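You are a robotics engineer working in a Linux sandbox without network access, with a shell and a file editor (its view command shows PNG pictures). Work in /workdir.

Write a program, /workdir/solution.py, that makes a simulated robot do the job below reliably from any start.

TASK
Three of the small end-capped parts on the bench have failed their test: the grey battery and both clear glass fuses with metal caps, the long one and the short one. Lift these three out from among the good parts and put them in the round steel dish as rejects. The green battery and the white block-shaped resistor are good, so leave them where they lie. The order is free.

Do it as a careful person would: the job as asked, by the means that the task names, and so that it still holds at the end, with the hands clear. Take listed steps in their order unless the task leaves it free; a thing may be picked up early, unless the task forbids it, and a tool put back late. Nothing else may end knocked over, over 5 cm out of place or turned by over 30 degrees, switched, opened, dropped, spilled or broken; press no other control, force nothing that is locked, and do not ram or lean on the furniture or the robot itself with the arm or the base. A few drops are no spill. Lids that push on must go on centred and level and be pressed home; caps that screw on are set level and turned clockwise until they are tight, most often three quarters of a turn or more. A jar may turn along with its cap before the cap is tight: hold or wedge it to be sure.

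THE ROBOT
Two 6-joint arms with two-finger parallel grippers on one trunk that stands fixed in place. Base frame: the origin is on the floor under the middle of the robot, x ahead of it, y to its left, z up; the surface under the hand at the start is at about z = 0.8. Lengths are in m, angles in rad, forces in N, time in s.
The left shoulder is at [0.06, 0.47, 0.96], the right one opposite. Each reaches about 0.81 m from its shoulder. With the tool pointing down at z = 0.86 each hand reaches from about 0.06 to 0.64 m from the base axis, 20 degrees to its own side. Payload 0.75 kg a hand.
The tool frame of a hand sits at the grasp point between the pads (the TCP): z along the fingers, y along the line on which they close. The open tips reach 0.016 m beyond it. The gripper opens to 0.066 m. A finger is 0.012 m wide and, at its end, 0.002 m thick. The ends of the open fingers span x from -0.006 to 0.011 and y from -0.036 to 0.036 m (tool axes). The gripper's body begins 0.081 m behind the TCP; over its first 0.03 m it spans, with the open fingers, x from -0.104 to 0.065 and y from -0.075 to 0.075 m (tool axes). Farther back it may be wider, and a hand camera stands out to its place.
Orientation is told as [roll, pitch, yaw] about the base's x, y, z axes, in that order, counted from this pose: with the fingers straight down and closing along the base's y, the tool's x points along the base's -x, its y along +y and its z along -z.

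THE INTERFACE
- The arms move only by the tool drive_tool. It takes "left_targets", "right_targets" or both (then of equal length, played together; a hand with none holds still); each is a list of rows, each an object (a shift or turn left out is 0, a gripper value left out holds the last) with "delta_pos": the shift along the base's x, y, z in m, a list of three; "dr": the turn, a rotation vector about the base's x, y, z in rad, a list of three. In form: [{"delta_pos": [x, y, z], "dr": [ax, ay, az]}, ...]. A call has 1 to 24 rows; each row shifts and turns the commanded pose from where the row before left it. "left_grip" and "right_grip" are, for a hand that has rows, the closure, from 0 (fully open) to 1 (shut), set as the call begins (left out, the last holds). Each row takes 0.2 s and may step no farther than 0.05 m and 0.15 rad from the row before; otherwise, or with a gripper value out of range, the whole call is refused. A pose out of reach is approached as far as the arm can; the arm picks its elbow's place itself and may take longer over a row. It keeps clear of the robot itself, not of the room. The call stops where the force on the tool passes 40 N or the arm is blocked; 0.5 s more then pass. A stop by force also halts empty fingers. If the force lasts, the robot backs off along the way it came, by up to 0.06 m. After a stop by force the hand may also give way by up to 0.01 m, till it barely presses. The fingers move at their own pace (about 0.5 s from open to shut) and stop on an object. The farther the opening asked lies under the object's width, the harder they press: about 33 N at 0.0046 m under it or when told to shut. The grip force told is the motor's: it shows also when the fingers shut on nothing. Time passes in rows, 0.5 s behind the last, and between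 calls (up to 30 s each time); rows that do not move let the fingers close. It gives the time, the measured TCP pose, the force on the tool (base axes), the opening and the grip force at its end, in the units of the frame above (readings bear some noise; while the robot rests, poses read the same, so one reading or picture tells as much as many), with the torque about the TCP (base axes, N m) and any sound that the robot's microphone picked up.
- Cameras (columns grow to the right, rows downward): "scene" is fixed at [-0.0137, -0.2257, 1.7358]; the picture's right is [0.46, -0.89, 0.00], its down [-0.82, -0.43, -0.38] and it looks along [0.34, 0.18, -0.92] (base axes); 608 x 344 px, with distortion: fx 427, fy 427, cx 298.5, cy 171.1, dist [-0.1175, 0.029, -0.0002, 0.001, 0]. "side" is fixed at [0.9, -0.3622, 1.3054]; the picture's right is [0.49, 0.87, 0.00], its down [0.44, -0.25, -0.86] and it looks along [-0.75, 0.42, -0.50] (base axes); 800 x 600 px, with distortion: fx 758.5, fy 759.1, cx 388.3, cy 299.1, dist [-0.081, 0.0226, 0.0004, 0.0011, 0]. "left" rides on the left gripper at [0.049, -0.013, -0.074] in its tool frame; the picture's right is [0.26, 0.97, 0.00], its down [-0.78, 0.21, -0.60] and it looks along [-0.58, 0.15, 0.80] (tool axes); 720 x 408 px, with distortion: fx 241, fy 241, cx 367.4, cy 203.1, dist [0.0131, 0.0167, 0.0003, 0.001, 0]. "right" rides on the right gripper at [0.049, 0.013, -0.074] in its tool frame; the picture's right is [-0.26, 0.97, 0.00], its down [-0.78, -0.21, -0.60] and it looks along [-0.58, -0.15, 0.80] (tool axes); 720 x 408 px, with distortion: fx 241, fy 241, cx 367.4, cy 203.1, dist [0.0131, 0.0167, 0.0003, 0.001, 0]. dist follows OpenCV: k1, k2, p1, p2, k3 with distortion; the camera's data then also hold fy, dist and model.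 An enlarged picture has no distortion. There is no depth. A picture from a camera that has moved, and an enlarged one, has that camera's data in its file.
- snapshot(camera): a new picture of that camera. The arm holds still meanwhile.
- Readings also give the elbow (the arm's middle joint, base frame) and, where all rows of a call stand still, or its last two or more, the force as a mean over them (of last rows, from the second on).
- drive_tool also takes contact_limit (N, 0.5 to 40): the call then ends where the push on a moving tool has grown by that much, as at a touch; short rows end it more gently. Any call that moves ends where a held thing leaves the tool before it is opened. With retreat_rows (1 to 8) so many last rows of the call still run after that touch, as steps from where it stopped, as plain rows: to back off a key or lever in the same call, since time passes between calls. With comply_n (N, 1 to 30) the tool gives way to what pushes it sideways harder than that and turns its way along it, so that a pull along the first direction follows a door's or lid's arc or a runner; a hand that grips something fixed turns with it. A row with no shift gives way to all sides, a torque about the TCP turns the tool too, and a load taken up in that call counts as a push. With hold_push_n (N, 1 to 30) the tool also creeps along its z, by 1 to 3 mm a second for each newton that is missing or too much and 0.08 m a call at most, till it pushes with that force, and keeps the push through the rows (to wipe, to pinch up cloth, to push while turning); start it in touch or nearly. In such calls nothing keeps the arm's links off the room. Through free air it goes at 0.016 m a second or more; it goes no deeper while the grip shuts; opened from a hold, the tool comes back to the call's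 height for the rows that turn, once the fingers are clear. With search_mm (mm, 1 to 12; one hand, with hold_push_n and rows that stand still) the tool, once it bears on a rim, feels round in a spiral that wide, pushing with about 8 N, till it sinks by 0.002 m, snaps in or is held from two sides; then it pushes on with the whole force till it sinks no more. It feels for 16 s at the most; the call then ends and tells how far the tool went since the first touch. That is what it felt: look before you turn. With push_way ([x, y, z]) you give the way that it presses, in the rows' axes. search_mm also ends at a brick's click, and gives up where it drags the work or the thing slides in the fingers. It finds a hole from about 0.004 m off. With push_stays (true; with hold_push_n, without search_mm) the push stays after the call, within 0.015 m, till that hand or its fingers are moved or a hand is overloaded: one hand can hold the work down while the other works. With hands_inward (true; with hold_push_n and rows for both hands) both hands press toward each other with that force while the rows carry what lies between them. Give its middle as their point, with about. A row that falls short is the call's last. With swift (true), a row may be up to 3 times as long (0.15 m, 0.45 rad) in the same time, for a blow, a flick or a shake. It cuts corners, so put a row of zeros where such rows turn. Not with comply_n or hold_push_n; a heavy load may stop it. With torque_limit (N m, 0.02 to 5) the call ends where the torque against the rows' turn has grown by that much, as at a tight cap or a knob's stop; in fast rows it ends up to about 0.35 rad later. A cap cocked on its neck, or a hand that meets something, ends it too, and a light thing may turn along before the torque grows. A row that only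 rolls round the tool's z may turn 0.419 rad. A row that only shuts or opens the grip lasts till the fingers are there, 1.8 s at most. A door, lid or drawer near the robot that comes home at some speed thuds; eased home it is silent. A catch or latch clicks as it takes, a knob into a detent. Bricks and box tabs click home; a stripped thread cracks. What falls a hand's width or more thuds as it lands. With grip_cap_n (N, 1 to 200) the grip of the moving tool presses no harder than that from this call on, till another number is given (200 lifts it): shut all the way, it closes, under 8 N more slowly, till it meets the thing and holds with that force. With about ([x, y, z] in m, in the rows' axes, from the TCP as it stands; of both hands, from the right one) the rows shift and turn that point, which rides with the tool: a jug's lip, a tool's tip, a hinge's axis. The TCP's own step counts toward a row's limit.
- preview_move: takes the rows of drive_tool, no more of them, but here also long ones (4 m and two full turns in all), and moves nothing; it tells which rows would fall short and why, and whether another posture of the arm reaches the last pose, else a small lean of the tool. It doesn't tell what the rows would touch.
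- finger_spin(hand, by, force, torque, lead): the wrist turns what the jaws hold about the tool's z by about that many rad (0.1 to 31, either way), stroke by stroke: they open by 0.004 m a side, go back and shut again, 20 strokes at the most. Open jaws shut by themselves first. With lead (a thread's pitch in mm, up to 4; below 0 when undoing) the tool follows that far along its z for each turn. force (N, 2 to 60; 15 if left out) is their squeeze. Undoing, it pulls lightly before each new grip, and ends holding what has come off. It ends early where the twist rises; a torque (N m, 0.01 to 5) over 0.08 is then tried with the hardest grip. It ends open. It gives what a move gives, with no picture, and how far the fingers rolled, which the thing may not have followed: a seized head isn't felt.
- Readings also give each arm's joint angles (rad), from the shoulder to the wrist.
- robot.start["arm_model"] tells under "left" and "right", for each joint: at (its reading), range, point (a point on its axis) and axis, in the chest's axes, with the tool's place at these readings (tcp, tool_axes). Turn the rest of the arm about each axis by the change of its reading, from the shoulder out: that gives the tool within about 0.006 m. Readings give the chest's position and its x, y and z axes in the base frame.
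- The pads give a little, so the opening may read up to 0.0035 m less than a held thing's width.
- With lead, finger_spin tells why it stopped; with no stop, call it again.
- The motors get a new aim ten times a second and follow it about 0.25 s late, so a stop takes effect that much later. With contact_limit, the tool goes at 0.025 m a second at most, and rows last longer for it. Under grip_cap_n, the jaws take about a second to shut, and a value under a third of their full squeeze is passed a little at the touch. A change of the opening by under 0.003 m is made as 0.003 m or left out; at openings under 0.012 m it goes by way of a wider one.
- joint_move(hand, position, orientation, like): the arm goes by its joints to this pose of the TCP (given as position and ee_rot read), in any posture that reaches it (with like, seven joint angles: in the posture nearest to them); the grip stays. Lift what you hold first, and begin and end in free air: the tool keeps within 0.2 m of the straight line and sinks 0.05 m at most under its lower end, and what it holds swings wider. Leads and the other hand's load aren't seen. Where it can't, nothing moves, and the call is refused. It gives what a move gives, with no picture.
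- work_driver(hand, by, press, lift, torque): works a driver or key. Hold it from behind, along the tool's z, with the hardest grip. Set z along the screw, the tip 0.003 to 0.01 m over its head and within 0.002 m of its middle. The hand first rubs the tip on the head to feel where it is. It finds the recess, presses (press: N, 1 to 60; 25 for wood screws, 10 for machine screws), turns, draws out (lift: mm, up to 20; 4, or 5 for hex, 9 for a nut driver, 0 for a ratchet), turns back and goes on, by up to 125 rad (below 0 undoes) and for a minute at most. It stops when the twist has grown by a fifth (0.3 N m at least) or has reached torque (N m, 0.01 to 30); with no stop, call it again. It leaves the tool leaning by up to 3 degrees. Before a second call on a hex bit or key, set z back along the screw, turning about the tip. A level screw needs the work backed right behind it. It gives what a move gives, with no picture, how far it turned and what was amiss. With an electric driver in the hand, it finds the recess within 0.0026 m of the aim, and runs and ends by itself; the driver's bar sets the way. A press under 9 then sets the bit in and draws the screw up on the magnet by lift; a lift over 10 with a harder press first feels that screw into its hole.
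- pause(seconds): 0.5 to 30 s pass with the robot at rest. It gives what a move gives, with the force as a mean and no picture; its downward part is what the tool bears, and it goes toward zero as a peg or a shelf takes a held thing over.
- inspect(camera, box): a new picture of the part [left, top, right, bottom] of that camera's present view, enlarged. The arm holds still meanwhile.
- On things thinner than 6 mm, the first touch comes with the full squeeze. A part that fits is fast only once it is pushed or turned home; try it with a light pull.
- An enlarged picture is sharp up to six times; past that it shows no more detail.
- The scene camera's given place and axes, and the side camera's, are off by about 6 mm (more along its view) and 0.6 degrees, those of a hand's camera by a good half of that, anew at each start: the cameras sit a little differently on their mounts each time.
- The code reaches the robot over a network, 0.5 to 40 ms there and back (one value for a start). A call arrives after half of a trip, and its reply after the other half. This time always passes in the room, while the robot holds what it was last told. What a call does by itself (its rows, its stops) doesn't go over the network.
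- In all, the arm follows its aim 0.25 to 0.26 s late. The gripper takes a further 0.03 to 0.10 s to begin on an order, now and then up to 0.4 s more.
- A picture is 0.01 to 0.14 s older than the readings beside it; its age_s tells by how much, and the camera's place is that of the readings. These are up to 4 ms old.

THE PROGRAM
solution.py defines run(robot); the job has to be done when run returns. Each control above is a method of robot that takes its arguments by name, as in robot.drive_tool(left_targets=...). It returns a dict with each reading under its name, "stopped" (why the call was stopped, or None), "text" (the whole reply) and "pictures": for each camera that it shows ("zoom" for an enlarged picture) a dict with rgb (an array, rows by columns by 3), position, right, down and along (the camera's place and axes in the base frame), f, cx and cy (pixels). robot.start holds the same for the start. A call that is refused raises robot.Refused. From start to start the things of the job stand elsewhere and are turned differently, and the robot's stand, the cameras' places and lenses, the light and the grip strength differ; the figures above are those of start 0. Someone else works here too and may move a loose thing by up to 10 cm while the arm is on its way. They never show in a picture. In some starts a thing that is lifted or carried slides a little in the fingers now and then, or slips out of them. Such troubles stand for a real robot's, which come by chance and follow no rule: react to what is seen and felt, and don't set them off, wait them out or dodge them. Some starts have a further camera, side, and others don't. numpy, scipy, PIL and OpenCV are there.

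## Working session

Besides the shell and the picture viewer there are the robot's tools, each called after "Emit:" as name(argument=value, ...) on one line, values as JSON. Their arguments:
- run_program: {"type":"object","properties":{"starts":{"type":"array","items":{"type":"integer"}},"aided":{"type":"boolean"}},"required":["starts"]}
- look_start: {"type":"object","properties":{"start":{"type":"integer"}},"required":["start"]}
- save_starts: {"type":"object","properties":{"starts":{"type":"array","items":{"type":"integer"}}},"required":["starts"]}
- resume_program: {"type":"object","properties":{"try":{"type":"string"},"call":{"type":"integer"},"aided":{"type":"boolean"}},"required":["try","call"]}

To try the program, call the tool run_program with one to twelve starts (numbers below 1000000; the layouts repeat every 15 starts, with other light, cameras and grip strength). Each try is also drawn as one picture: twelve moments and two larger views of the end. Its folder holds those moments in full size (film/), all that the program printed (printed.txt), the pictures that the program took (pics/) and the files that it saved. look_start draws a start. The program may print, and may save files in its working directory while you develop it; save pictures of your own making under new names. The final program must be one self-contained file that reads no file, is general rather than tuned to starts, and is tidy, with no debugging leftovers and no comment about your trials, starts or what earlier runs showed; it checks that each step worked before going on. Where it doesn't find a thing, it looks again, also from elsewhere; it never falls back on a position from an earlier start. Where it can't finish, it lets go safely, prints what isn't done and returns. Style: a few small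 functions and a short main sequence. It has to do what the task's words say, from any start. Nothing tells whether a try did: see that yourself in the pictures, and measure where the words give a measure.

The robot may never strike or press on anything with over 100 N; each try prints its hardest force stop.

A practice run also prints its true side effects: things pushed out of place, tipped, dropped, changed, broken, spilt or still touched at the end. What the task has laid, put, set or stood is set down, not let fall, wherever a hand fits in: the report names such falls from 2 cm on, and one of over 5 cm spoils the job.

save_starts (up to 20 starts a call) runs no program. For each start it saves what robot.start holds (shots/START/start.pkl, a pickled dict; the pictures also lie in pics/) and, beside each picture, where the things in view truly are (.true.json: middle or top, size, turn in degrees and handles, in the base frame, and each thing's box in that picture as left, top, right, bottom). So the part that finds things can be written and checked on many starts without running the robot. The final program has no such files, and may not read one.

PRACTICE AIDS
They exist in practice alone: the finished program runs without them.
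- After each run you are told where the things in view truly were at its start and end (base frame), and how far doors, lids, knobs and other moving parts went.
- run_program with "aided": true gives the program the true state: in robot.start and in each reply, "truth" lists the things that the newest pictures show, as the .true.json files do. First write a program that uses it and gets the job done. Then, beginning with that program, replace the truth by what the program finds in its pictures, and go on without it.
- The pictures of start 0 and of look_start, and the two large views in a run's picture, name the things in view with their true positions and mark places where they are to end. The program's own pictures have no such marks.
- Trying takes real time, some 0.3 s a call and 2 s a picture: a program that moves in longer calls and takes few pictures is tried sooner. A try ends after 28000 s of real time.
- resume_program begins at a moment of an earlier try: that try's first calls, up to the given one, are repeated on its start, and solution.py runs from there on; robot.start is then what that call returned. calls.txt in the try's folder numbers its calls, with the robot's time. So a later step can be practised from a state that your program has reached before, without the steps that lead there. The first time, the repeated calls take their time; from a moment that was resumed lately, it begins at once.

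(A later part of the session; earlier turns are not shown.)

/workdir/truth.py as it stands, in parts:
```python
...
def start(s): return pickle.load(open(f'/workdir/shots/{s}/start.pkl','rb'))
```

View /workdir/v/scene_a.png

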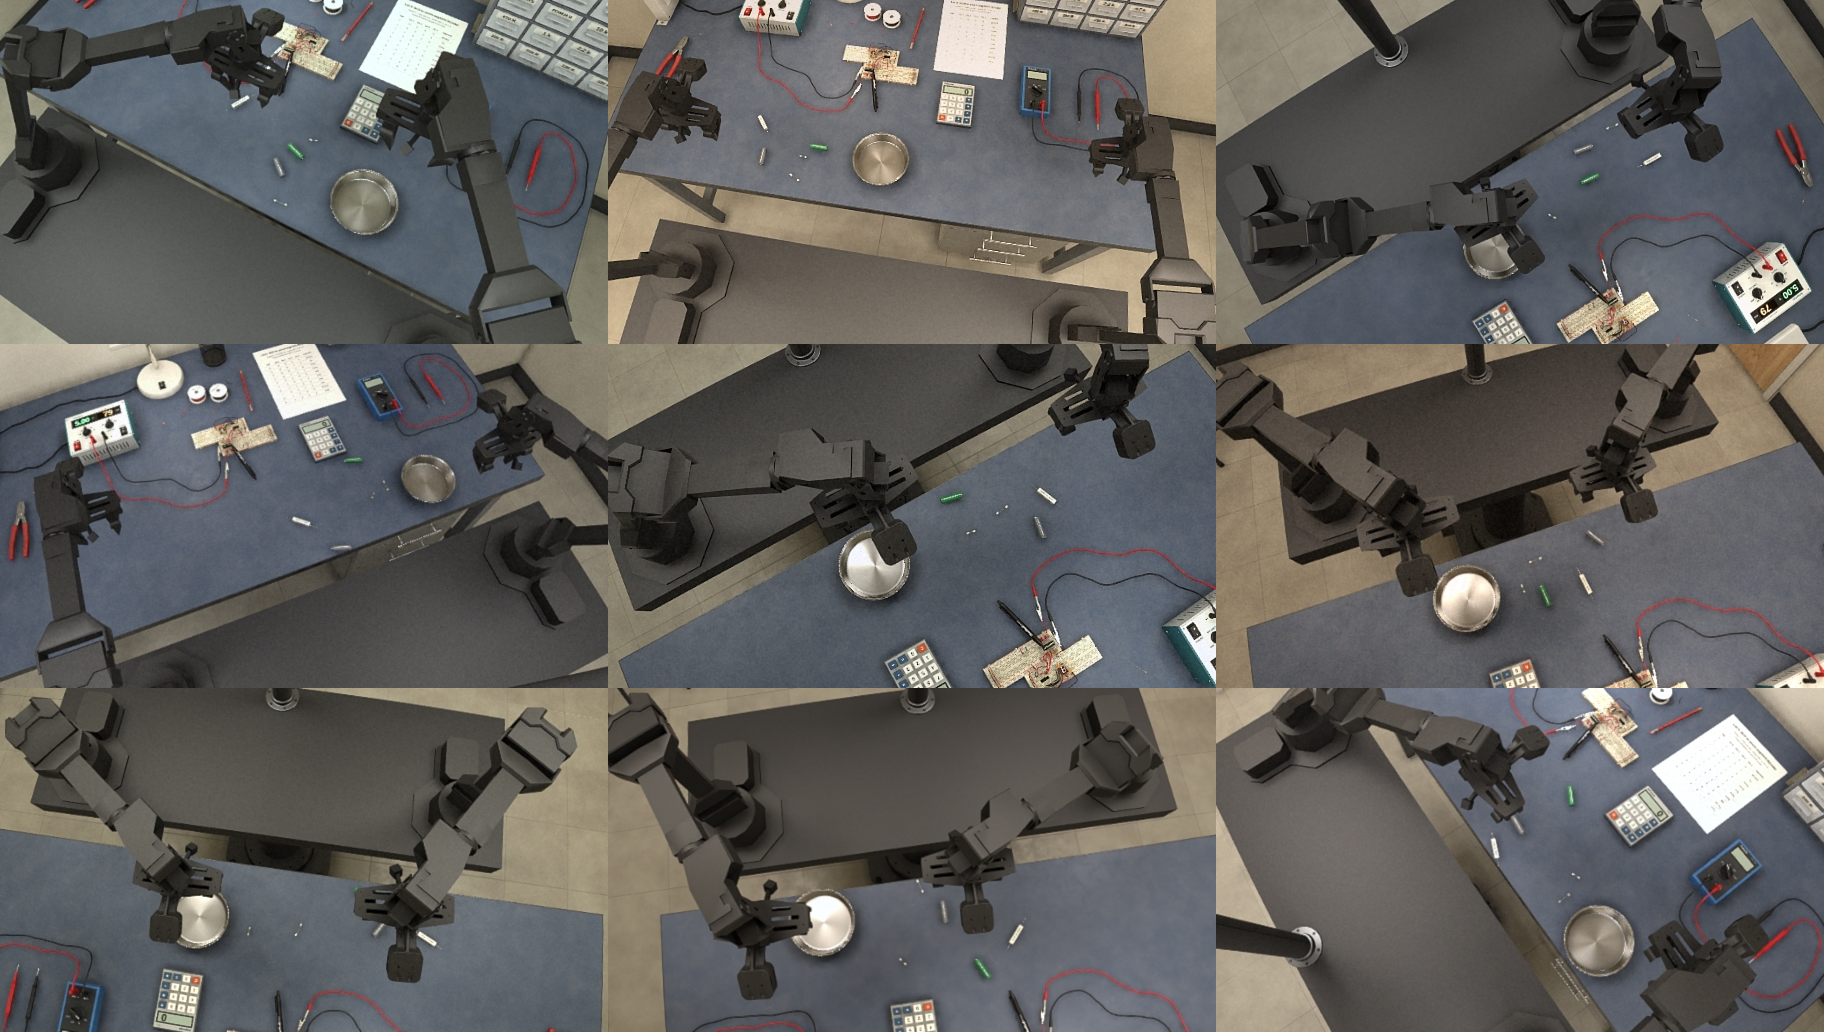

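View /workdir/v/scene_b.png

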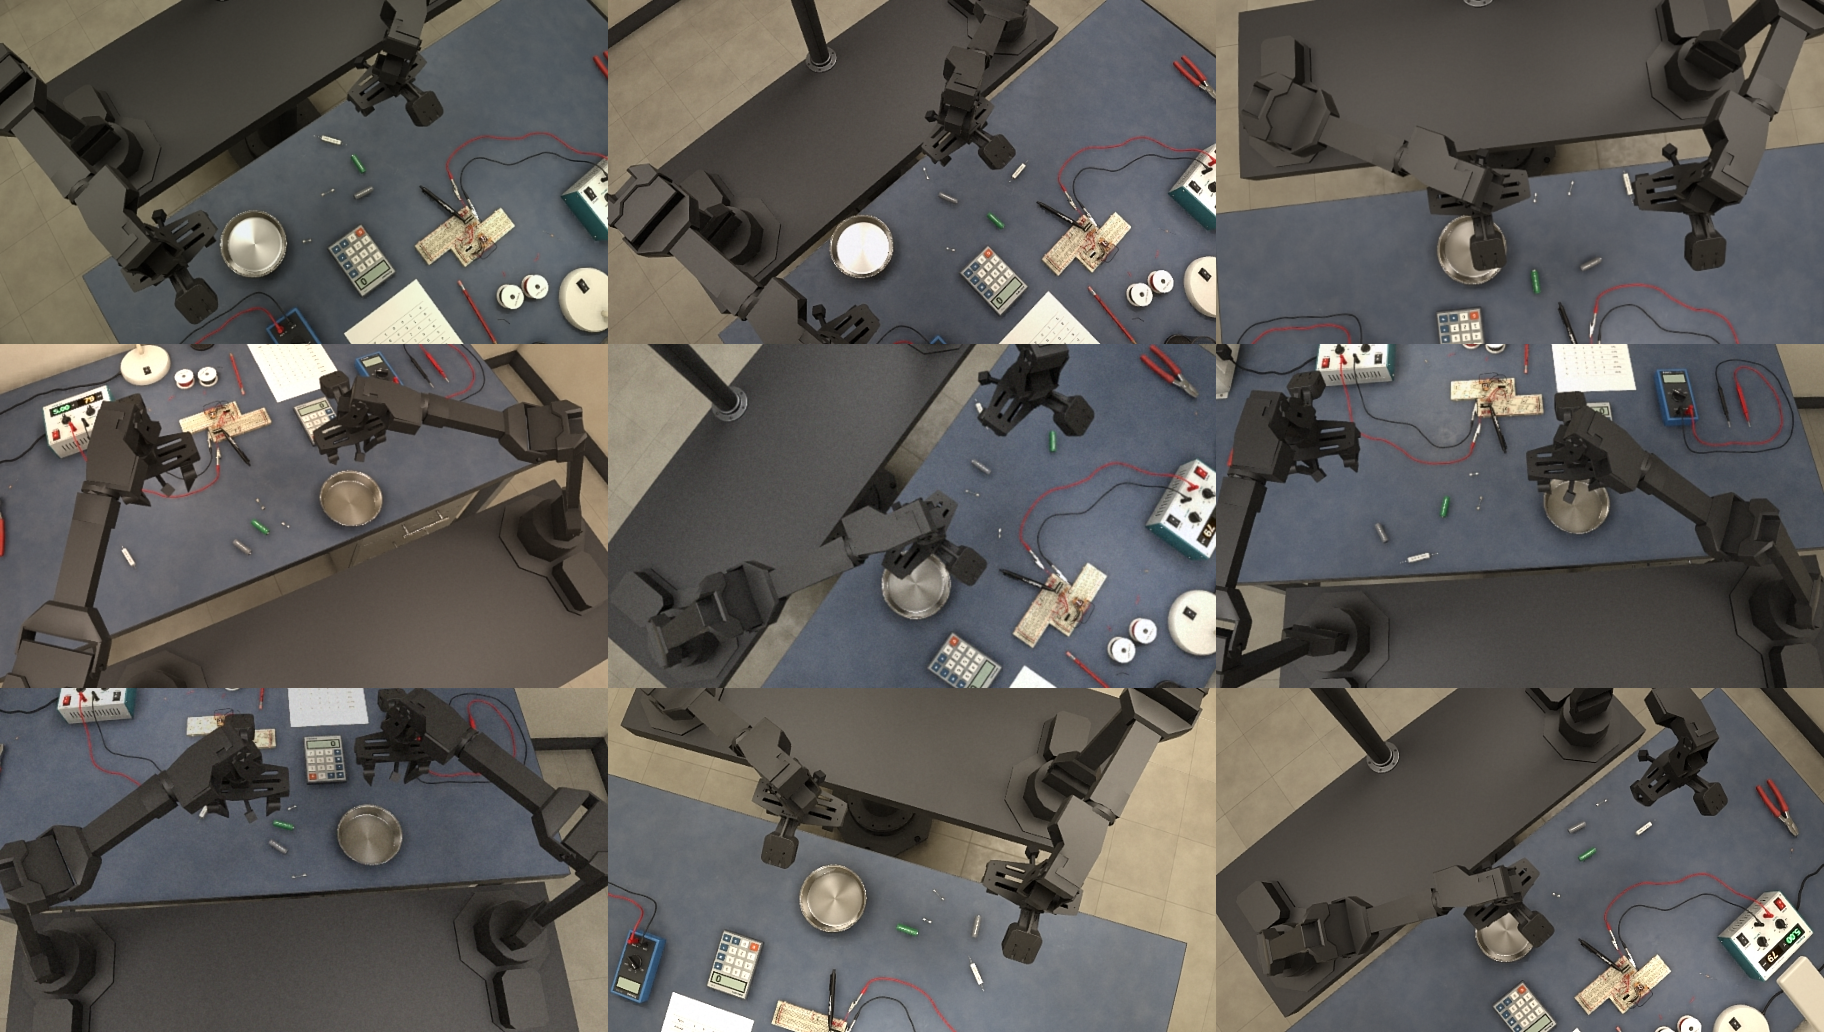

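```bash
cd /workdir; cat > solution.py <<'E'
import numpy as np, pickle, time
from scipy.spatial.transform import Rotation as Rot
R0=np.diag([-1.,1,-1])
def pose(r,h): return np.array(r[h+'_position']), Rot.from_euler('xyz',r[h+'_ee_rot']).as_matrix()@R0
LOG=[]
def show(r,h,tag=''):
    print(tag,r['time_s'],r[h+'_position'],r[h+'_ee_rot'],'F',r[h+'_wrist_force'],'op',r[h+'_opening'],r[h+'_gripper_force'],r['stopped'],list(r.get('pictures',{})))
def rows(dp,dr,step=0.04,turn=0.12):
    n=int(max(1,np.ceil(np.linalg.norm(dp)/step),np.ceil(np.linalg.norm(dr)/turn)))
    return [dict(delta_pos=list(map(float,np.array(dp)/n)),dr=list(map(float,np.array(dr)/n)))]*n
def go(robot,r,h,p,R,**k):
    p0,R_=pose(r,h)
    r=robot.drive_tool(**{h+'_targets':rows(np.array(p)-p0,Rot.from_matrix(R@R_.T).as_rotvec())},**k)
    show(r,h,'go %s'%np.round(p,4)); return r
def run(robot):
    r=robot.start
    print([k for k in dir(robot) if not k.startswith('_')])
    r=go(robot,r,'left',[0.3,0.6,1.05],R0)
    print(r['text']); print({k:type(v) for k,v in r.items()})
    r=go(robot,r,'right',[0.3,-0.6,1.05],R0)
    for i in range(2):
        r=robot.drive_tool(right_targets=[{}]); show(r,'right','still')
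    s=robot.snapshot(camera='scene'); print(s['text']); print(list(s))
    for box in ([200,110,400,250],[250,120,350,220],[260,130,330,170],[0,0,304,172]):
        z=robot.inspect(camera='scene',box=box); print(z['text'])
        print({k:(v if k!='rgb' else v.shape) for k,v in z['pictures']['zoom'].items()})
    tgt=[0.415,-0.034]
    Rt=Rot.from_euler('z',np.radians(109-180+0)).as_matrix()@R0
    pv=robot.preview_move(right_targets=[dict(delta_pos=[0.1,0.8,-0.2])]); print(pv)
    Rt=Rot.from_euler('z',np.radians(109)).as_matrix()@R0
    r=go(robot,r,'right',tgt+[0.95],Rt,right_grip=0.55)
    r=go(robot,r,'right',tgt+[0.95],Rt)
    r=go(robot,r,'right',tgt+[0.88],Rt)
    r=go(robot,r,'right',tgt+[0.88],Rt)
    robot.snapshot(camera='right')
    r=go(robot,r,'right',tgt+[0.845],Rt)
    r=go(robot,r,'right',tgt+[0.845],Rt)
    robot.snapshot(camera='right')
    z=robot.inspect(camera='right',box=[280,90,460,230])
    for i in range(18):
        r=robot.drive_tool(right_targets=[dict(delta_pos=[0,0,-0.002])]); show(r,'right','down')
    robot.snapshot(camera='right')
    z=robot.inspect(camera='right',box=[280,90,460,230])
    for i in range(10):
        r=robot.drive_tool(right_targets=[dict(delta_pos=[0,0,0.002])]); show(r,'right','up')
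    print(r['text'])
E
```

```text
(no output)
```

Emit:
run_program(starts=[0], aided=true)

```text
start 0: the program ran to its end; ended at 36 s after 49 calls; force stops 0; side effects: none; picture: runs/002_start0/film.png
truly, at the start (base frame, m): grey penlight cell middle [0.312, 0.005, 0.807], turned 51.0 degrees; steel parts dish middle [0.317, -0.208, 0.821], turned 155.0 degrees; long glass fuse middle [0.238, -0.039, 0.803], turned -84.0 degrees; short glass fuse middle [0.415, -0.034, 0.803], turned 109.0 degrees; green penlight cell middle [0.367, -0.011, 0.807], turned -110.0 degrees; cement power resistor middle [0.425, 0.178, 0.804], turned 152.0 degrees; pen click button middle [0.491, 0.101, 0.804], slid to -0.0 (shut 0.0, open 0.006); ballpoint pen middle [0.558, 0.116, 0.811], turned -167.0 degrees; red lead alligator clip middle [0.538, 0.173, 0.803], turned -104.0 degrees; calculator clear key middle [0.491, -0.091, 0.816], slid to -0.0 (shut 0.0, open 0.002); calculator one key middle [0.514, -0.091, 0.816], slid to -0.0 (shut 0.0, open 0.002); red lead clip jaw middle [0.557, 0.162, 0.804], turned to 0.1 degrees (shut 0.0, open 21.0); calculator zero key middle [0.491, -0.114, 0.816], slid to -0.0 (shut 0.0, open 0.002); supply wire middle [0.582, 0.158, 0.807], turned -90.0 degrees; calculator four key middle [0.536, -0.091, 0.816], slid to -0.0 (shut 0.0, open 0.002); large unused loop jumper middle [0.601, 0.087, 0.813], turned -90.0 degrees
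truly, at the end (base frame, m): grey penlight cell middle [0.312, 0.005, 0.807], turned 51.0 degrees; steel parts dish middle [0.317, -0.208, 0.821], turned 155.0 degrees; long glass fuse middle [0.238, -0.039, 0.803], turned -84.0 degrees; short glass fuse middle [0.415, -0.034, 0.803], turned 109.0 degrees; green penlight cell middle [0.367, -0.011, 0.807], turned -110.0 degrees; cement power resistor middle [0.425, 0.178, 0.804], turned 152.0 degrees; calculator clear key middle [0.491, -0.091, 0.816], slid to -0.0 (shut 0.0, open 0.002); calculator zero key middle [0.491, -0.114, 0.816], slid to -0.0 (shut 0.0, open 0.002); calculator one key middle [0.514, -0.091, 0.816], slid to -0.0 (shut 0.0, open 0.002); calculator equals key middle [0.491, -0.137, 0.816], slid to -0.0 (shut 0.0, open 0.002); calculator two key middle [0.514, -0.114, 0.816], slid to -0.0 (shut 0.0, open 0.002); calculator four key middle [0.536, -0.091, 0.816], slid to -0.0 (shut 0.0, open 0.002); calculator three key middle [0.514, -0.137, 0.816], slid to -0.0 (shut 0.0, open 0.002); calculator plus key middle [0.491, -0.16, 0.816], slid to -0.0 (shut 0.0, open 0.002); calculator five key middle [0.536, -0.114, 0.816], slid to -0.0 (shut 0.0, open 0.002); calculator seven key middle [0.559, -0.091, 0.816], slid to -0.0 (shut 0.0, open 0.002)
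truly, parts that move: pen click button slides from 0 (shut) to 6 (open) mm: -0 at the start, -0 to -0 on the way, -0 at the end; calculator clear key slides from 0 (shut) to 2 (open) mm: -0 at the start, -0 to -0 on the way, -0 at the end; calculator one key slides from 0 (shut) to 2 (open) mm: -0 at the start, -0 to -0 on the way, -0 at the end; red lead clip jaw turns from 0 (shut) to 21 (open) degrees: 0.1 at the start, 0.1 to 0.1 on the way, 0.1 at the end; calculator zero key slides from 0 (shut) to 2 (open) mm: -0 at the start, -0 to -0 on the way, -0 at the end; calculator four key slides from 0 (shut) to 2 (open) mm: -0 at the start, -0 to -0 on the way, -0 at the end; calculator plus key slides from 0 (shut) to 2 (open) mm: -0 at the start, -0 to -0 on the way, -0 at the end; calculator equals key slides from 0 (shut) to 2 (open) mm: -0 at the start, -0 to -0 on the way, -0 at the end
p 0.0299 0.0 None []
down 23.9 [0.4153, -0.0343, 0.8312] [-0.01, -0.012, 1.897] F [3.7, 4.5, 5.2] op 0.0299 0.1 None []
down 24.6 [0.4155, -0.0347, 0.8293] [-0.01, -0.012, 1.899] F [2.2, 2.1, 5.2] op 0.0299 0.1 None []
down 25.3 [0.4158, -0.0345, 0.8272] [-0.01, -0.012, 1.899] F [0.6, 2.5, 4.4] op 0.0299 0.0 None []
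down 26.1 [0.4156, -0.035, 0.8233] [-0.008, -0.012, 1.899] F [5.0, 5.8, 4.0] op 0.0299 0.1 None []
down 26.8 [0.4155, -0.0348, 0.8221] [-0.008, -0.012, 1.899] F [-1.1, 0.0, 4.8] op 0.0299 0.1 None []
down 27.5 [0.415, -0.0356, 0.8184] [-0.003, -0.008, 1.899] F [-7.9, -7.8, 4.1] op 0.0299 0.2 None []
down 28.2 [0.4156, -0.0347, 0.818] [-0.009, -0.012, 1.899] F [-0.3, -0.6, 4.8] op 0.0299 0.3 None []
up 29.0 [0.4156, -0.0349, 0.8168] [-0.007, -0.011, 1.899] F [-12.2, -15.3, 2.1] op 0.0299 0.1 None []
up 29.7 [0.4154, -0.0351, 0.8168] [-0.005, -0.011, 1.899] F [-10.0, -12.8, 1.3] op 0.0301 0.1 None []
up 30.4 [0.415, -0.0356, 0.8171] [-0.003, -0.009, 1.899] F [-9.8, -13.7, 0.5] op 0.0299 0.1 None []
up 31.2 [0.4144, -0.0363, 0.8172] [0.002, -0.007, 1.899] F [-7.7, -9.2, -0.6] op 0.0299 0.1 None []
up 31.9 [0.4138, -0.0371, 0.8174] [0.007, -0.003, 1.899] F [-12.8, -15.3, -1.4] op 0.0299 0.1 None []
up 32.6 [0.4137, -0.0373, 0.8179] [0.009, -0.002, 1.899] F [-14.0, -15.7, -2.3] op 0.0299 0.0 None []
up 33.4 [0.4139, -0.0374, 0.819] [0.009, -0.002, 1.899] F [-13.2, -15.4, -3.1] op 0.0299 0.0 None []
up 34.1 [0.4137, -0.0376, 0.8194] [0.011, 0.0, 1.899] F [-12.0, -14.4, -3.0] op 0.0299 0.1 None []
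up 34.8 [0.4133, -0.0375, 0.8197] [0.013, 0.0, 1.899] F [1.4, 2.6, -2.7] op 0.0299 0.0 None []
up 35.5 [0.4131, -0.0377, 0.8198] [0.014, 0.001, 1.899] F [6.2, 7.6, -4.3] op 0.0299 0.0 None []
time_s: 35.5
left_position: [0.3, 0.6015, 1.0582]
left_ee_rot: [-0.019, -0.008, 0.005]
left_wrist_force: [-2.5, -2.3, -0.3]
left_ft_torque: [0.05, 0.0, 0.01]
left_opening: 0.066
left_gripper_force: 0.0
left_joint angles: [-0.517, -0.281, 0.0, 1.874, 0.021, 1.552, -0.513]
left_elbow: [0.0379, 0.4569, 1.2651]
right_position: [0.4131, -0.0377, 0.8198]
right_ee_rot: [0.014, 0.001, 1.899]
right_wrist_force: [6.2, 7.6, -4.3]
right_ft_torque: [0.26, -0.22, 0.0]
right_opening: 0.0299
right_gripper_force: 0.0
right_joint angles: [0.883, 0.897, 0.0, 0.948, 0.005, 1.309, -1.018]
right_elbow: [0.232, -0.2601, 1.101]
right joints allow a turn about the tool's z of: [4.014, -1.92]
chest position: [-0.0, -0.0001, 0.9598]
chest axes: [[1.0, 0.0, 0.0], [0.0, 1.0, 0.0], [0.0, 0.0, 1.0]]
```

```bash
cd /workdir; cut -c1-400 runs/002_start0/printed.txt | head -110; ls runs/002_start0 runs/002_start0/pics; head -20 runs/002_start0/calls.txt | cut -c1-200
```

```text
['Refused', 'start']
go [0.3  0.6  1.05] 3.4 [0.2985, 0.5984, 1.0571] [-0.019, -0.005, 0.0] F [-8.0, -5.2, -5.9] op 0.066 0.1 None []
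time_s: 3.4
left_position: [0.2985, 0.5984, 1.0571]
left_ee_rot: [-0.019, -0.005, 0.0]
left_wrist_force: [-8.0, -5.2, -5.9]
left_ft_torque: [0.08, 0.02, 0.02]
left_opening: 0.066
left_gripper_force: 0.1
left_joint angles: [-0.506, -0.288, 0.0, 1.883, 0.017, 1.55, -0.508]
left_elbow: [0.0362, 0.4561, 1.2652]
right_position: [0.339, -0.2453, 1.1008]
right_ee_rot: [-0.01, 0.007, 0.003]
right_wrist_force: [0.4, 0.4, 1.5]
right_ft_torque: [0.06, 0.02, 0.04]
right_opening: 0.066
right_gripper_force: 0.0
right_joint angles: [0.679, 0.012, 0.0, 1.421, -0.003, 1.721, 0.675]
right_elbow: [0.1091, -0.4301, 1.2588]
left joints allow a turn about the tool's z of: [2.443, -3.491]
chest position: [-0.0, -0.0001, 0.9598]
chest axes: [[1.0, 0.0, 0.0], [0.0, 1.0, 0.0], [0.0, 0.0, 1.0]]
{'stopped': <class 'NoneType'>, 'text': <class 'str'>, 'time_s': <class 'float'>, 'left_position': <class 'list'>, 'left_ee_rot': <class 'list'>, 'left_wrist_force': <class 'list'>, 'left_ft_torque': <class 'list'>, 'left_opening': <class 'float'>, 'left_gripper_force': <class 'float'>, 'left_joint angles': <class 'list'>, 'left_elbow': <class 'list'>, 'right_position': <class 'list'>, 'right_ee_r
go [ 0.3  -0.6   1.05] 5.9 [0.2955, -0.6028, 1.0517] [0.021, 0.005, -0.002] F [-9.4, 6.4, -6.6] op 0.066 0.0 None []
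still 6.6 [0.2956, -0.6041, 1.0515] [0.021, 0.004, -0.005] F [-9.6, 6.6, -5.4] op 0.066 0.0 None []
still 7.3 [0.2957, -0.6042, 1.0517] [0.021, 0.004, -0.005] F [-9.2, 6.7, -5.1] op 0.066 0.1 None []
taken
['stopped', 'text', 'taken', 'truth', 'pictures']
2.44 times; it has an f, cx and cy of its own
{'position': array([-0.0137, -0.2257,  1.7358]), 'right': array([ 0.464 , -0.8858,  0.    ]), 'down': array([-0.818 , -0.4285, -0.3836]), 'along': array([ 0.3398,  0.178 , -0.9235]), 'f': 1043.4, 'cx': 300.5, 'cy': 150.6, 'age_s': 0.083, 'rgb': (346, 608, 3)}
3.45 times; it has an f, cx and cy of its own
{'position': array([-0.0137, -0.2257,  1.7358]), 'right': array([ 0.464 , -0.8858,  0.    ]), 'down': array([-0.818 , -0.4285, -0.3836]), 'along': array([ 0.3398,  0.178 , -0.9235]), 'f': 1471.8, 'cx': 298.7, 'cy': 176.5, 'age_s': 0.103, 'rgb': (346, 608, 3)}
8.62 times; it has an f, cx and cy of its own
{'position': array([-0.0137, -0.2257,  1.7358]), 'right': array([ 0.464 , -0.8858,  0.    ]), 'down': array([-0.818 , -0.4285, -0.3836]), 'along': array([ 0.3398,  0.178 , -0.9235]), 'f': 3681.0, 'cx': 334.4, 'cy': 354.6, 'age_s': 0.066, 'rgb': (346, 608, 3)}
1.85 times; it has an f, cx and cy of its own
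{'position': array([-0.0137, -0.2257,  1.7358]), 'right': array([ 0.464 , -0.8858,  0.    ]), 'down': array([-0.818 , -0.4285, -0.3836]), 'along': array([ 0.3398,  0.178 , -0.9235]), 'f': 791.1, 'cx': 597.6, 'cy': 342.8, 'age_s': 0.086, 'rgb': (346, 608, 3)}
{'stopped': None, 'text': 'right hand would fall short: row 1 (row 1: the arm is stretched; short by 0.171 m and 0.0 rad; no clear posture reaches the last pose from here)', 'right hand would fall short': 'row 1 (row 1: the arm is stretched; short by 0.171 m and 0.0 rad; no clear posture reaches the last pose from here)', 'truth': [{'name': 'grey penlight cell', 'centre': [0.312, 0.005, 0.807], 's
go [ 0.415 -0.034  0.95 ] 11.2 [0.417, -0.0357, 0.9441] [0.007, -0.003, 1.897] F [-20.0, -25.2, -6.0] op 0.0299 0.0 None []
go [ 0.415 -0.034  0.95 ] 11.9 [0.4173, -0.0328, 0.95] [0.004, -0.005, 1.904] F [-21.6, -25.9, -7.7] op 0.0299 0.1 None []
go [ 0.415 -0.034  0.88 ] 12.8 [0.4105, -0.0343, 0.864] [0.026, 0.016, 1.913] F [18.2, 21.5, -0.1] op 0.0299 0.0 None []
go [ 0.415 -0.034  0.88 ] 13.6 [0.4132, -0.0339, 0.874] [0.004, 0.007, 1.906] F [15.0, 17.7, -2.4] op 0.0299 0.1 None []
go [ 0.415 -0.034  0.845] 14.4 [0.4194, -0.0317, 0.8635] [-0.03, -0.014, 1.899] F [9.0, 10.4, 3.4] op 0.0299 0.1 None []
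go [ 0.415 -0.034  0.845] 15.1 [0.4169, -0.0323, 0.8548] [-0.016, -0.014, 1.897] F [3.3, 3.4, 4.5] op 0.0299 0.0 None []
down 15.9 [0.4159, -0.0332, 0.8521] [-0.011, -0.012, 1.899] F [-0.1, -0.8, 5.0] op 0.0299 0.0 None []
down 16.6 [0.4164, -0.0331, 0.8494] [-0.011, -0.012, 1.899] F [3.3, 4.3, 6.2] op 0.0299 0.1 None []
down 17.4 [0.416, -0.0336, 0.847] [-0.009, -0.012, 1.899] F [4.2, 6.5, 5.5] op 0.0299 0.0 None []
down 18.1 [0.4157, -0.0338, 0.8452] [-0.011, -0.012, 1.899] F [4.4, 6.9, 5.8] op 0.0299 0.0 None []
down 18.8 [0.4159, -0.0339, 0.8435] [-0.011, -0.012, 1.899] F [3.3, 5.9, 5.3] op 0.0299 0.0 None []
down 19.5 [0.4156, -0.0341, 0.8426] [-0.011, -0.012, 1.899] F [4.5, 5.3, 5.5] op 0.0299 0.1 None []
down 20.2 [0.4157, -0.0341, 0.8408] [-0.011, -0.012, 1.899] F [4.2, 4.1, 5.1] op 0.0299 0.0 None []
down 21.0 [0.4157, -0.0338, 0.8387] [-0.011, -0.012, 1.899] F [4.5, 4.5, 6.1] op 0.0299 0.0 None []
down 21.7 [0.4157, -0.0336, 0.8369] [-0.012, -0.014, 1.899] F [3.5, 4.8, 5.4] op 0.0299 0.0 None []
down 22.4 [0.4148, -0.0351, 0.8332] [-0.008, -0.011, 1.899] F [5.6, 7.0, 3.9] op 0.0299 0.1 None []
down 23.1 [0.4148, -0.035, 0.8327] [-0.008, -0.011, 1.897] F [-0.3, -0.5, 4.9] op 0.0299 0.0 None []
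down 23.9 [0.4153, -0.0343, 0.8312] [-0.01, -0.012, 1.897] F [3.7, 4.5, 5.2] op 0.0299 0.1 None []
down 24.6 [0.4155, -0.0347, 0.8293] [-0.01, -0.012, 1.899] F [2.2, 2.1, 5.2] op 0.0299 0.1 None []
down 25.3 [0.4158, -0.0345, 0.8272] [-0.01, -0.012, 1.899] F [0.6, 2.5, 4.4] op 0.0299 0.0 None []
down 26.1 [0.4156, -0.035, 0.8233] [-0.008, -0.012, 1.899] F [5.0, 5.8, 4.0] op 0.0299 0.1 None []
down 26.8 [0.4155, -0.0348, 0.8221] [-0.008, -0.012, 1.899] F [-1.1, 0.0, 4.8] op 0.0299 0.1 None []
down 27.5 [0.415, -0.0356, 0.8184] [-0.003, -0.008, 1.899] F [-7.9, -7.8, 4.1] op 0.0299 0.2 None []
down 28.2 [0.4156, -0.0347, 0.818] [-0.009, -0.012, 1.899] F [-0.3, -0.6, 4.8] op 0.0299 0.3 None []
up 29.0 [0.4156, -0.0349, 0.8168] [-0.007, -0.011, 1.899] F [-12.2, -15.3, 2.1] op 0.0299 0.1 None []
up 29.7 [0.4154, -0.0351, 0.8168] [-0.005, -0.011, 1.899] F [-10.0, -12.8, 1.3] op 0.0301 0.1 None []
up 30.4 [0.415, -0.0356, 0.8171] [-0.003, -0.009, 1.899] F [-9.8, -13.7, 0.5] op 0.0299 0.1 None []
up 31.2 [0.4144, -0.0363, 0.8172] [0.002, -0.007, 1.899] F [-7.7, -9.2, -0.6] op 0.0299 0.1 None []
up 31.9 [0.4138, -0.0371, 0.8174] [0.007, -0.003, 1.899] F [-12.8, -15.3, -1.4] op 0.0299 0.1 None []
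up 32.6 [0.4137, -0.0373, 0.8179] [0.009, -0.002, 1.899] F [-14.0, -15.7, -2.3] op 0.0299 0.0 None []
up 33.4 [0.4139, -0.0374, 0.819] [0.009, -0.002, 1.899] F [-13.2, -15.4, -3.1] op 0.0299 0.0 None []
up 34.1 [0.4137, -0.0376, 0.8194] [0.011, 0.0, 1.899] F [-12.0, -14.4, -3.0] op 0.0299 0.1 None []
up 34.8 [0.4133, -0.0375, 0.8197] [0.013, 0.0, 1.899] F [1.4, 2.6, -2.7] op 0.0299 0.0 None []
up 35.5 [0.4131, -0.0377, 0.8198] [0.014, 0.001, 1.899] F [6.2, 7.6, -4.3] op 0.0299 0.0 None []
time_s: 35.5
left_position: [0.3, 0.6015, 1.0582]
left_ee_rot: [-0.019, -0.008, 0.005]
left_wrist_force: [-2.5, -2.3, -0.3]
left_ft_torque: [0.05, 0.0, 0.01]
left_opening: 0.066
left_gripper_force: 0.0
left_joint angles: [-0.517, -0.281, 0.0, 1.874, 0.021, 1.552, -0.513]
left_elbow: [0.0379, 0.4569, 1.2651]
right_position: [0.4131, -0.0377, 0.8198]
right_ee_rot: [0.014, 0.001, 1.899]
right_wrist_force: [6.2, 7.6, -4.3]
right_ft_torque: [0.26, -0.22, 0.0]
right_opening: 0.0299
right_gripper_force: 0.0
right_joint angles: [0.883, 0.897, 0.0, 0.948, 0.005, 1.309, -1.018]
right_elbow: [0.232, -0.2601, 1.101]
right joints allow a turn about the tool's z of: [4.014, -1.92]
chest position: [-0.0, -0.0001, 0.9598]
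chest axes: [[1.0, 0.0, 0.0], [0.0, 1.0, 0.0], [0.0, 0.0, 1.0]]
runs/002_start0:
calls.txt
film
film.png
pics
printed.txt
solution.py

runs/002_start0/pics:
000_left.json
000_left.png
000_right.json
000_right.png
000_scene.json
000_scene.png
000_side.json
000_side.png
006_scene.json
006_scene.png
007_zoom.json
007_zoom.png
008_zoom.json
008_zoom.png
009_zoom.json
009_zoom.png
010_zoom.json
010_zoom.png
017_right.json
017_right.png
020_right.json
020_right.png
021_zoom.json
021_zoom.png
043_right.json
043_right.png
044_zoom.json
044_zoom.png
1 3.4 s drive_tool
2 5.9 s drive_tool
3 6.6 s drive_tool
4 7.3 s drive_tool
5 7.3 s snapshot
6 7.4 s inspect
7 7.4 s inspect
8 7.4 s inspect
9 7.4 s inspect
10 7.5 s preview_move
11 11.2 s drive_tool
12 11.9 s drive_tool
13 12.8 s drive_tool
14 13.6 s drive_tool
15 13.6 s snapshot
16 14.4 s drive_tool
17 15.1 s drive_tool
18 15.2 s snapshot
19 15.2 s inspect
20 15.9 s drive_tool
```

View /workdir/runs/002_start0/film.png

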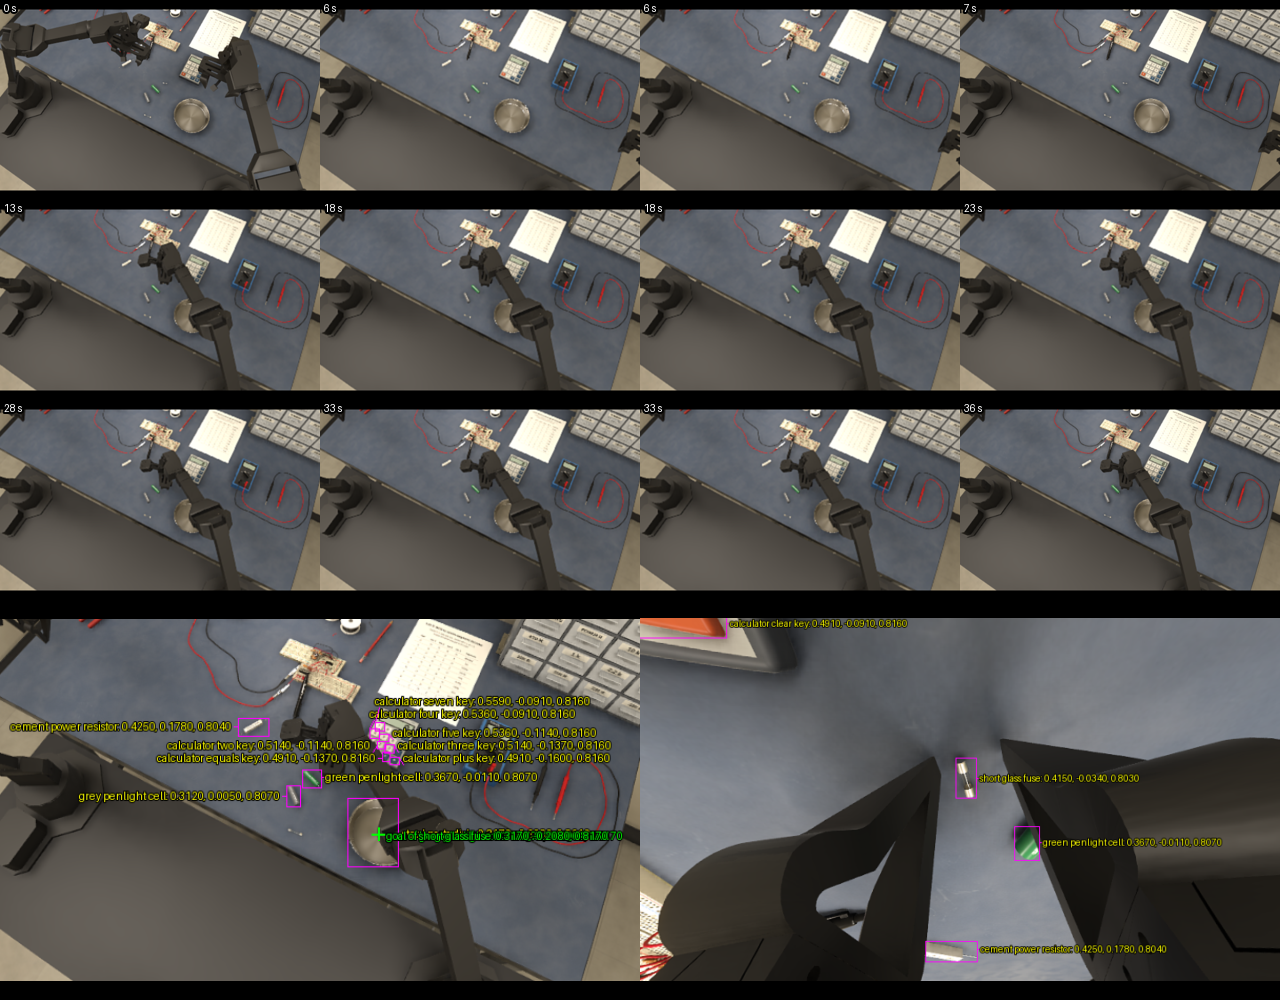

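```bash
cd /workdir; cat > mont.py <<'E'
import sys,cv2,numpy as np
def mont(files,out,cols=2,w=720,h=408):
    ims=[]
    for f in files:
        im=cv2.imread(f) if isinstance(f,str) else f
        s=min(w/im.shape[1],h/im.shape[0]); im=cv2.resize(im,None,fx=s,fy=s,interpolation=cv2.INTER_AREA if s<1 else cv2.INTER_CUBIC)
        c=np.zeros((h,w,3),np.uint8); c[:im.shape[0],:im.shape[1]]=im[:h,:w]
        if isinstance(f,str): cv2.putText(c,'/'.join(f.split('/')[-3:]).replace('pics/',''),(4,14),0,0.45,(0,255,255),1)
        ims.append(c)
    while len(ims)%cols: ims.append(np.zeros((h,w,3),np.uint8))
    cv2.imwrite(out,np.vstack([np.hstack(ims[i:i+cols]) for i in range(0,len(ims),cols)]))
if __name__=='__main__':
    mont(sys.argv[4:],sys.argv[1],int(sys.argv[2]),int(sys.argv[3]),int(int(sys.argv[3])*408/720))
E
P=runs/002_start0/pics; python3 mont.py v/m.png 2 720 $P/007_zoom.png $P/008_zoom.png $P/017_right.png $P/020_right.png $P/021_zoom.png $P/044_zoom.png; cat $P/044_zoom.json $P/043_right.json
```

```text
{"position": [0.4191, -0.0854, 0.8919], "right": [-0.9976, -0.0688, -0.0063], "down": [-0.0585, 0.7923, 0.6074], "along": [-0.0368, 0.6063, -0.7943], "f": 710.0, "cx": 352.7, "cy": 332.1, "age_s": 0.048}{"position": [0.4191, -0.0854, 0.8919], "right": [-0.9976, -0.0688, -0.0063], "down": [-0.0585, 0.7923, 0.6074], "along": [-0.0368, 0.6063, -0.7943], "f": 241.0, "cx": 367.4, "cy": 203.1, "fy": 241.0, "dist": [0.0131, 0.0167, 0.0003, 0.001, 0], "model": "radial", "age_s": 0.028}
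```

View /workdir/v/m.png

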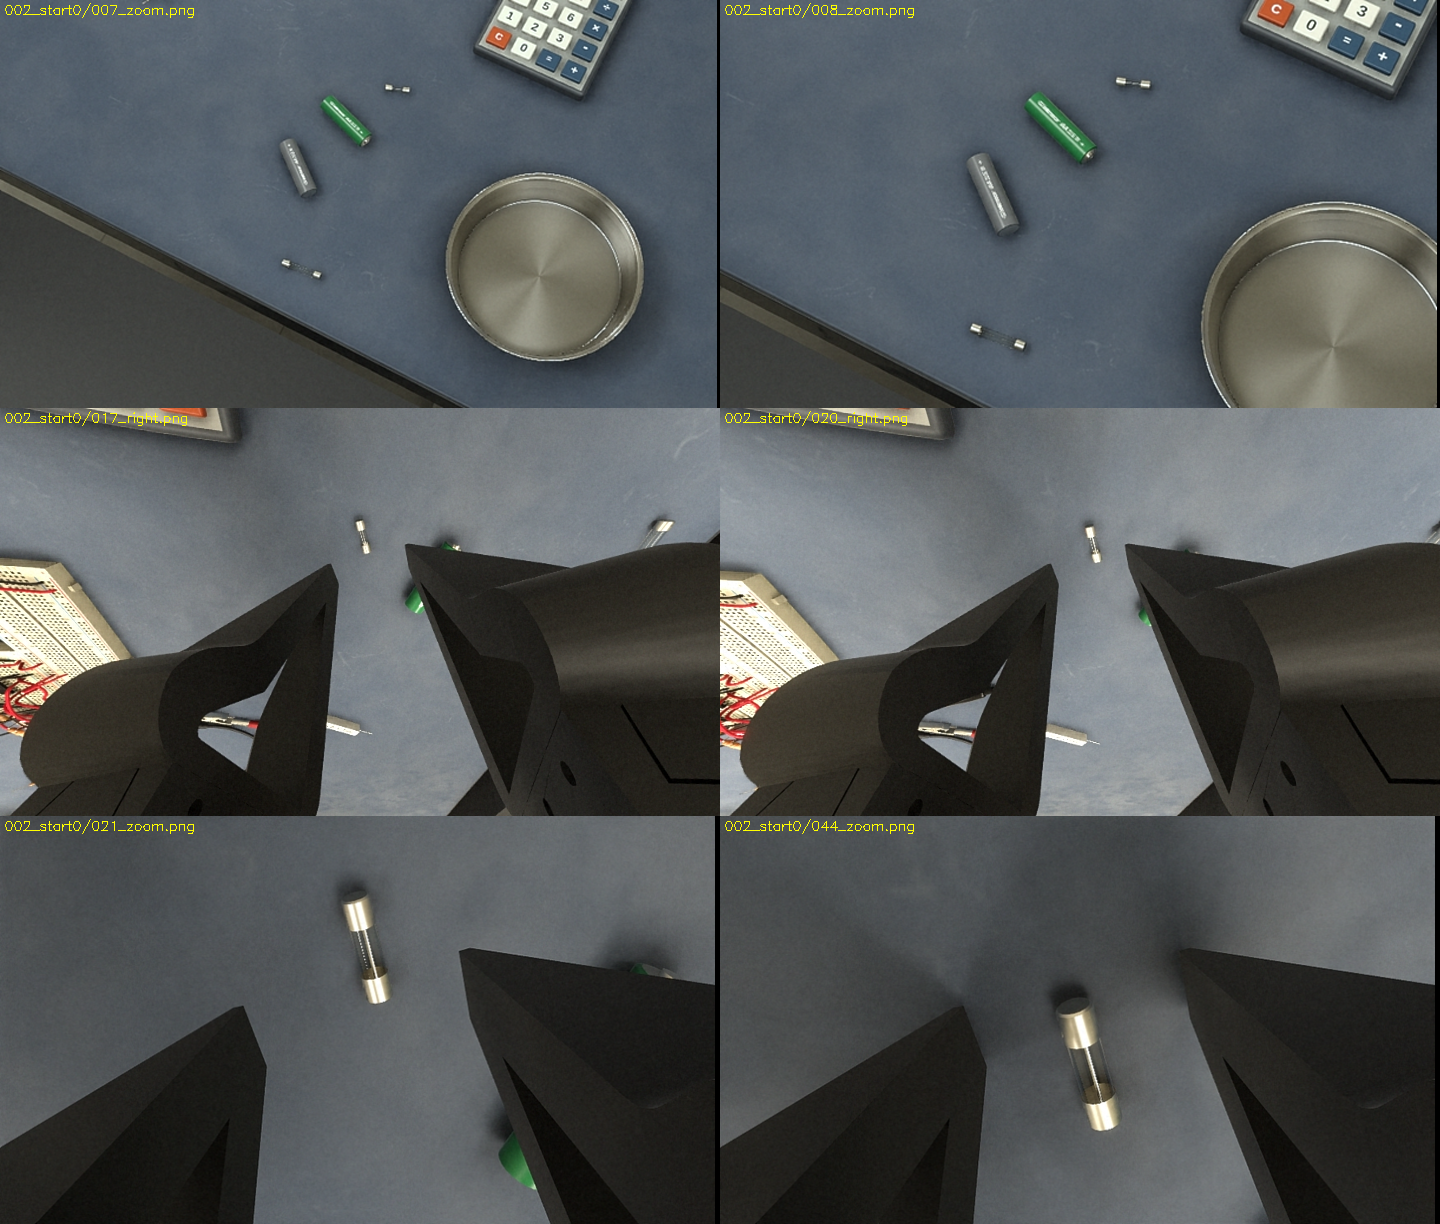

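```bash
cd /workdir; cat > collect.py <<'E'
import numpy as np, pickle, time, cv2
from scipy.spatial.transform import Rotation as Rot
R0=np.diag([-1.,1,-1])
LOG=[];PICS=[]
SH={'left':np.array([0.06,0.47]),'right':np.array([0.06,-0.47])}
TRUTH={}
def note(r):
    for t in r.get('truth',[]): TRUTH[t['name']]=t
def pic(robot,tag,cam,box=None,arm=None):
    r=robot.snapshot(camera=cam) if box is None else robot.inspect(camera=cam,box=[int(b) for b in box])
    note(r)
    p=dict(r['pictures'][cam if box is None else 'zoom']); p['png']=cv2.imencode('.png',p.pop('rgb'))[1]
    PICS.append(dict(tag=tag,cam=cam,pic=p,truth={k:v for k,v in TRUTH.items() if any(w in k for w in ['cell','fuse','dish','resistor'])},reading=None if arm is None else {k:v for k,v in arm.r.items() if k not in('pictures','truth','text','arm_model')}))
class Arm:
    def __init__(s,robot,h):
        s.robot=robot;s.h=h;s.r=robot.start;s.cp,s.cR=s.pose()
    def pose(s): return np.array(s.r[s.h+'_position']), Rot.from_euler('xyz',s.r[s.h+'_ee_rot']).as_matrix()@R0
    def drive(s,dp,dr=(0,0,0),step=0.02,turn=0.1,tag='',grip=None,**k):
        dp=np.array(dp,float);dr=np.array(dr,float)
        n=int(min(24,max(1,np.ceil(np.linalg.norm(dp)/step),np.ceil(np.linalg.norm(dr)/turn))))
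        if grip is not None: k[s.h+'_grip']=float(grip)
        s.r=s.robot.drive_tool(**{s.h+'_targets':[dict(delta_pos=(dp/n).tolist(),dr=(dr/n).tolist())]*n},**k)
        s.cp=s.cp+dp;s.cR=Rot.from_rotvec(dr).as_matrix()@s.cR
        r=s.r;h=s.h
        print(tag,h,r['time_s'],'cmd',np.round(s.cp,4),r[h+'_position'],r[h+'_ee_rot'],'F',r[h+'_wrist_force'],'op',r[h+'_opening'],r[h+'_gripper_force'],r['stopped'])
        if r['stopped']: print(r['text'][:300])
        LOG.append(dict(h=h,tag=tag,cp=s.cp.copy(),cR=s.cR.copy(),dp=dp,dr=dr,n=n,r={k:v for k,v in r.items() if k not in('pictures','truth')}))
    def go(s,p,R,n=1,**k):
        for i in range(n):
            p0,R_=s.pose()
            s.drive(np.array(p)-p0,Rot.from_matrix(R@R_.T).as_rotvec(),**k)
def run(robot):
    try: main(robot)
    finally: pickle.dump(dict(log=LOG,pics=PICS,model=robot.start['arm_model']),open('data.pkl','wb'))
def main(robot):
    note(robot.start)
    A={h:Arm(robot,h) for h in SH}
    park={'left':[0.3,0.62,1.05],'right':[0.3,-0.62,1.05]}
    for h in A: A[h].go(park[h],R0,step=0.04,tag='park')
    pic(robot,'scene','scene')
    sc=robot.start['pictures']['scene']
    H,W=sc['rgb'].shape[:2]
    G=np.array([[x,y,0.8] for x in np.arange(0.17,0.62,0.02) for y in np.arange(-0.52,0.55,0.02)])
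    c=(G-sc['position'])@np.array([sc['right'],sc['down'],sc['along']]).T
    uv=cv2.projectPoints(c,np.zeros(3),np.zeros(3),np.array([[sc['f'],0,sc['cx']],[0,sc['fy'],sc['cy']],[0,0,1]]),np.array(sc['dist']))[0][:,0]
    for i in range(4):
        for j in range(4):
            b=[max(0,i*W/4-4),max(0,j*H/4-4),min(W,(i+1)*W/4+4),min(H,(j+1)*H/4+4)]
            if ((uv[:,0]>b[0])&(uv[:,0]<b[2])&(uv[:,1]>b[1])&(uv[:,1]<b[3])).any(): pic(robot,'tile','scene',b)
    dish=np.array(TRUTH['steel parts dish']['centre'][:2])
    for k,(name,w) in enumerate([('grey penlight cell',0.014),('long glass fuse',0.006),('short glass fuse',0.005)]):
        if name not in TRUTH: print('not seen',name); continue
        t=TRUTH[name];xy=np.array(t['centre'][:2])
        h=min(SH,key=lambda h:max(np.linalg.norm(xy-SH[h])+0.09,np.linalg.norm(dish-SH[h]))+10*(np.linalg.norm(xy-SH[h])>0.58))
        a=A[h];d=xy-SH[h];az=np.arctan2(d[1],d[0])
        yaw=az+(np.radians(t['yaw'])-az+np.pi/2)%np.pi-np.pi/2
        R=Rot.from_euler('z',yaw).as_matrix()@R0
        op=w+0.018
        a.go([*xy,0.93],R,step=0.04,turn=0.14,grip=1-op/0.066,tag='over')
        pic(robot,'over '+name,h,arm=a)
        xy=np.array(TRUTH[name]['centre'][:2])
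        a.go([*xy,0.875],R,2,step=0.01,tag='high')
        pic(robot,'high '+name,h,arm=a); pic(robot,'highz '+name,h,[230,20,510,180],arm=a)
        xy=np.array(TRUTH[name]['centre'][:2])
        a.go([*xy,0.845],R,2,step=0.006,tag='low')
        pic(robot,'lowz '+name,h,[230,60,510,220],arm=a)
        a.drive([0,0,-0.05],step=0.004,contact_limit=4,tag='touch')
        pic(robot,'touchz '+name,h,[230,80,510,240],arm=a)
        a.drive([0,0,0],tag='still')
        a.drive([0,0,0],grip=1,grip_cap_n=15 if k<2 else 200,tag='shut')
        a.drive([0,0,0],tag='still')
        pic(robot,'shutz '+name,h,[230,80,510,240],arm=a)
        a.go([*a.pose()[0][:2],0.88],R,2,step=0.01,tag='lift')
        d=dish-SH[h];L=np.linalg.norm(d);u=d/L
        if L>0.69 or a.r[h+'_opening']<0.002:
            spot=xy;R2=R
        else:
            spot=dish+np.array([-u[1],u[0]])*0.03*(k-1)-u*0.01
            lean=np.arcsin(max(0,(L-0.01-0.575)/0.2))
            R2=Rot.from_rotvec(np.array([u[1],-u[0],0])*lean).as_matrix()@Rot.from_euler('z',np.arctan2(u[1],u[0])).as_matrix()@R0
        a.go([*spot,0.885],R2,2,step=0.02,tag='carry')
        pic(robot,'dish '+name,h,arm=a); pic(robot,'dishscene '+name,'scene',arm=a)
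        a.go([*spot,0.85],R2,1,step=0.006,tag='lower')
        a.drive([0,0,-0.05],step=0.004,contact_limit=4,tag='touch')
        pic(robot,'down '+name,h,arm=a)
        a.drive([0,0,0],grip=1-op/0.066,tag='open')
        a.go([*spot,0.89],R2,2,step=0.01,tag='leave')
        pic(robot,'left '+name,h,arm=a)
        a.go([*spot,0.96],R2,1,step=0.03,tag='up')
        a.go(park[h],R0,step=0.04,turn=0.14,tag='park')
        if k==2:
            c=(np.array([*dish,0.81])-sc['position'])@np.array([sc['right'],sc['down'],sc['along']]).T
            u_,v_=sc['cx']+sc['f']*c[0]/c[2],sc['cy']+sc['f']*c[1]/c[2]
            pic(robot,'end','scene',[u_-45,v_-45,u_+45,v_+45])
E
cp collect.py solution.py
```

```text
(no output)
```

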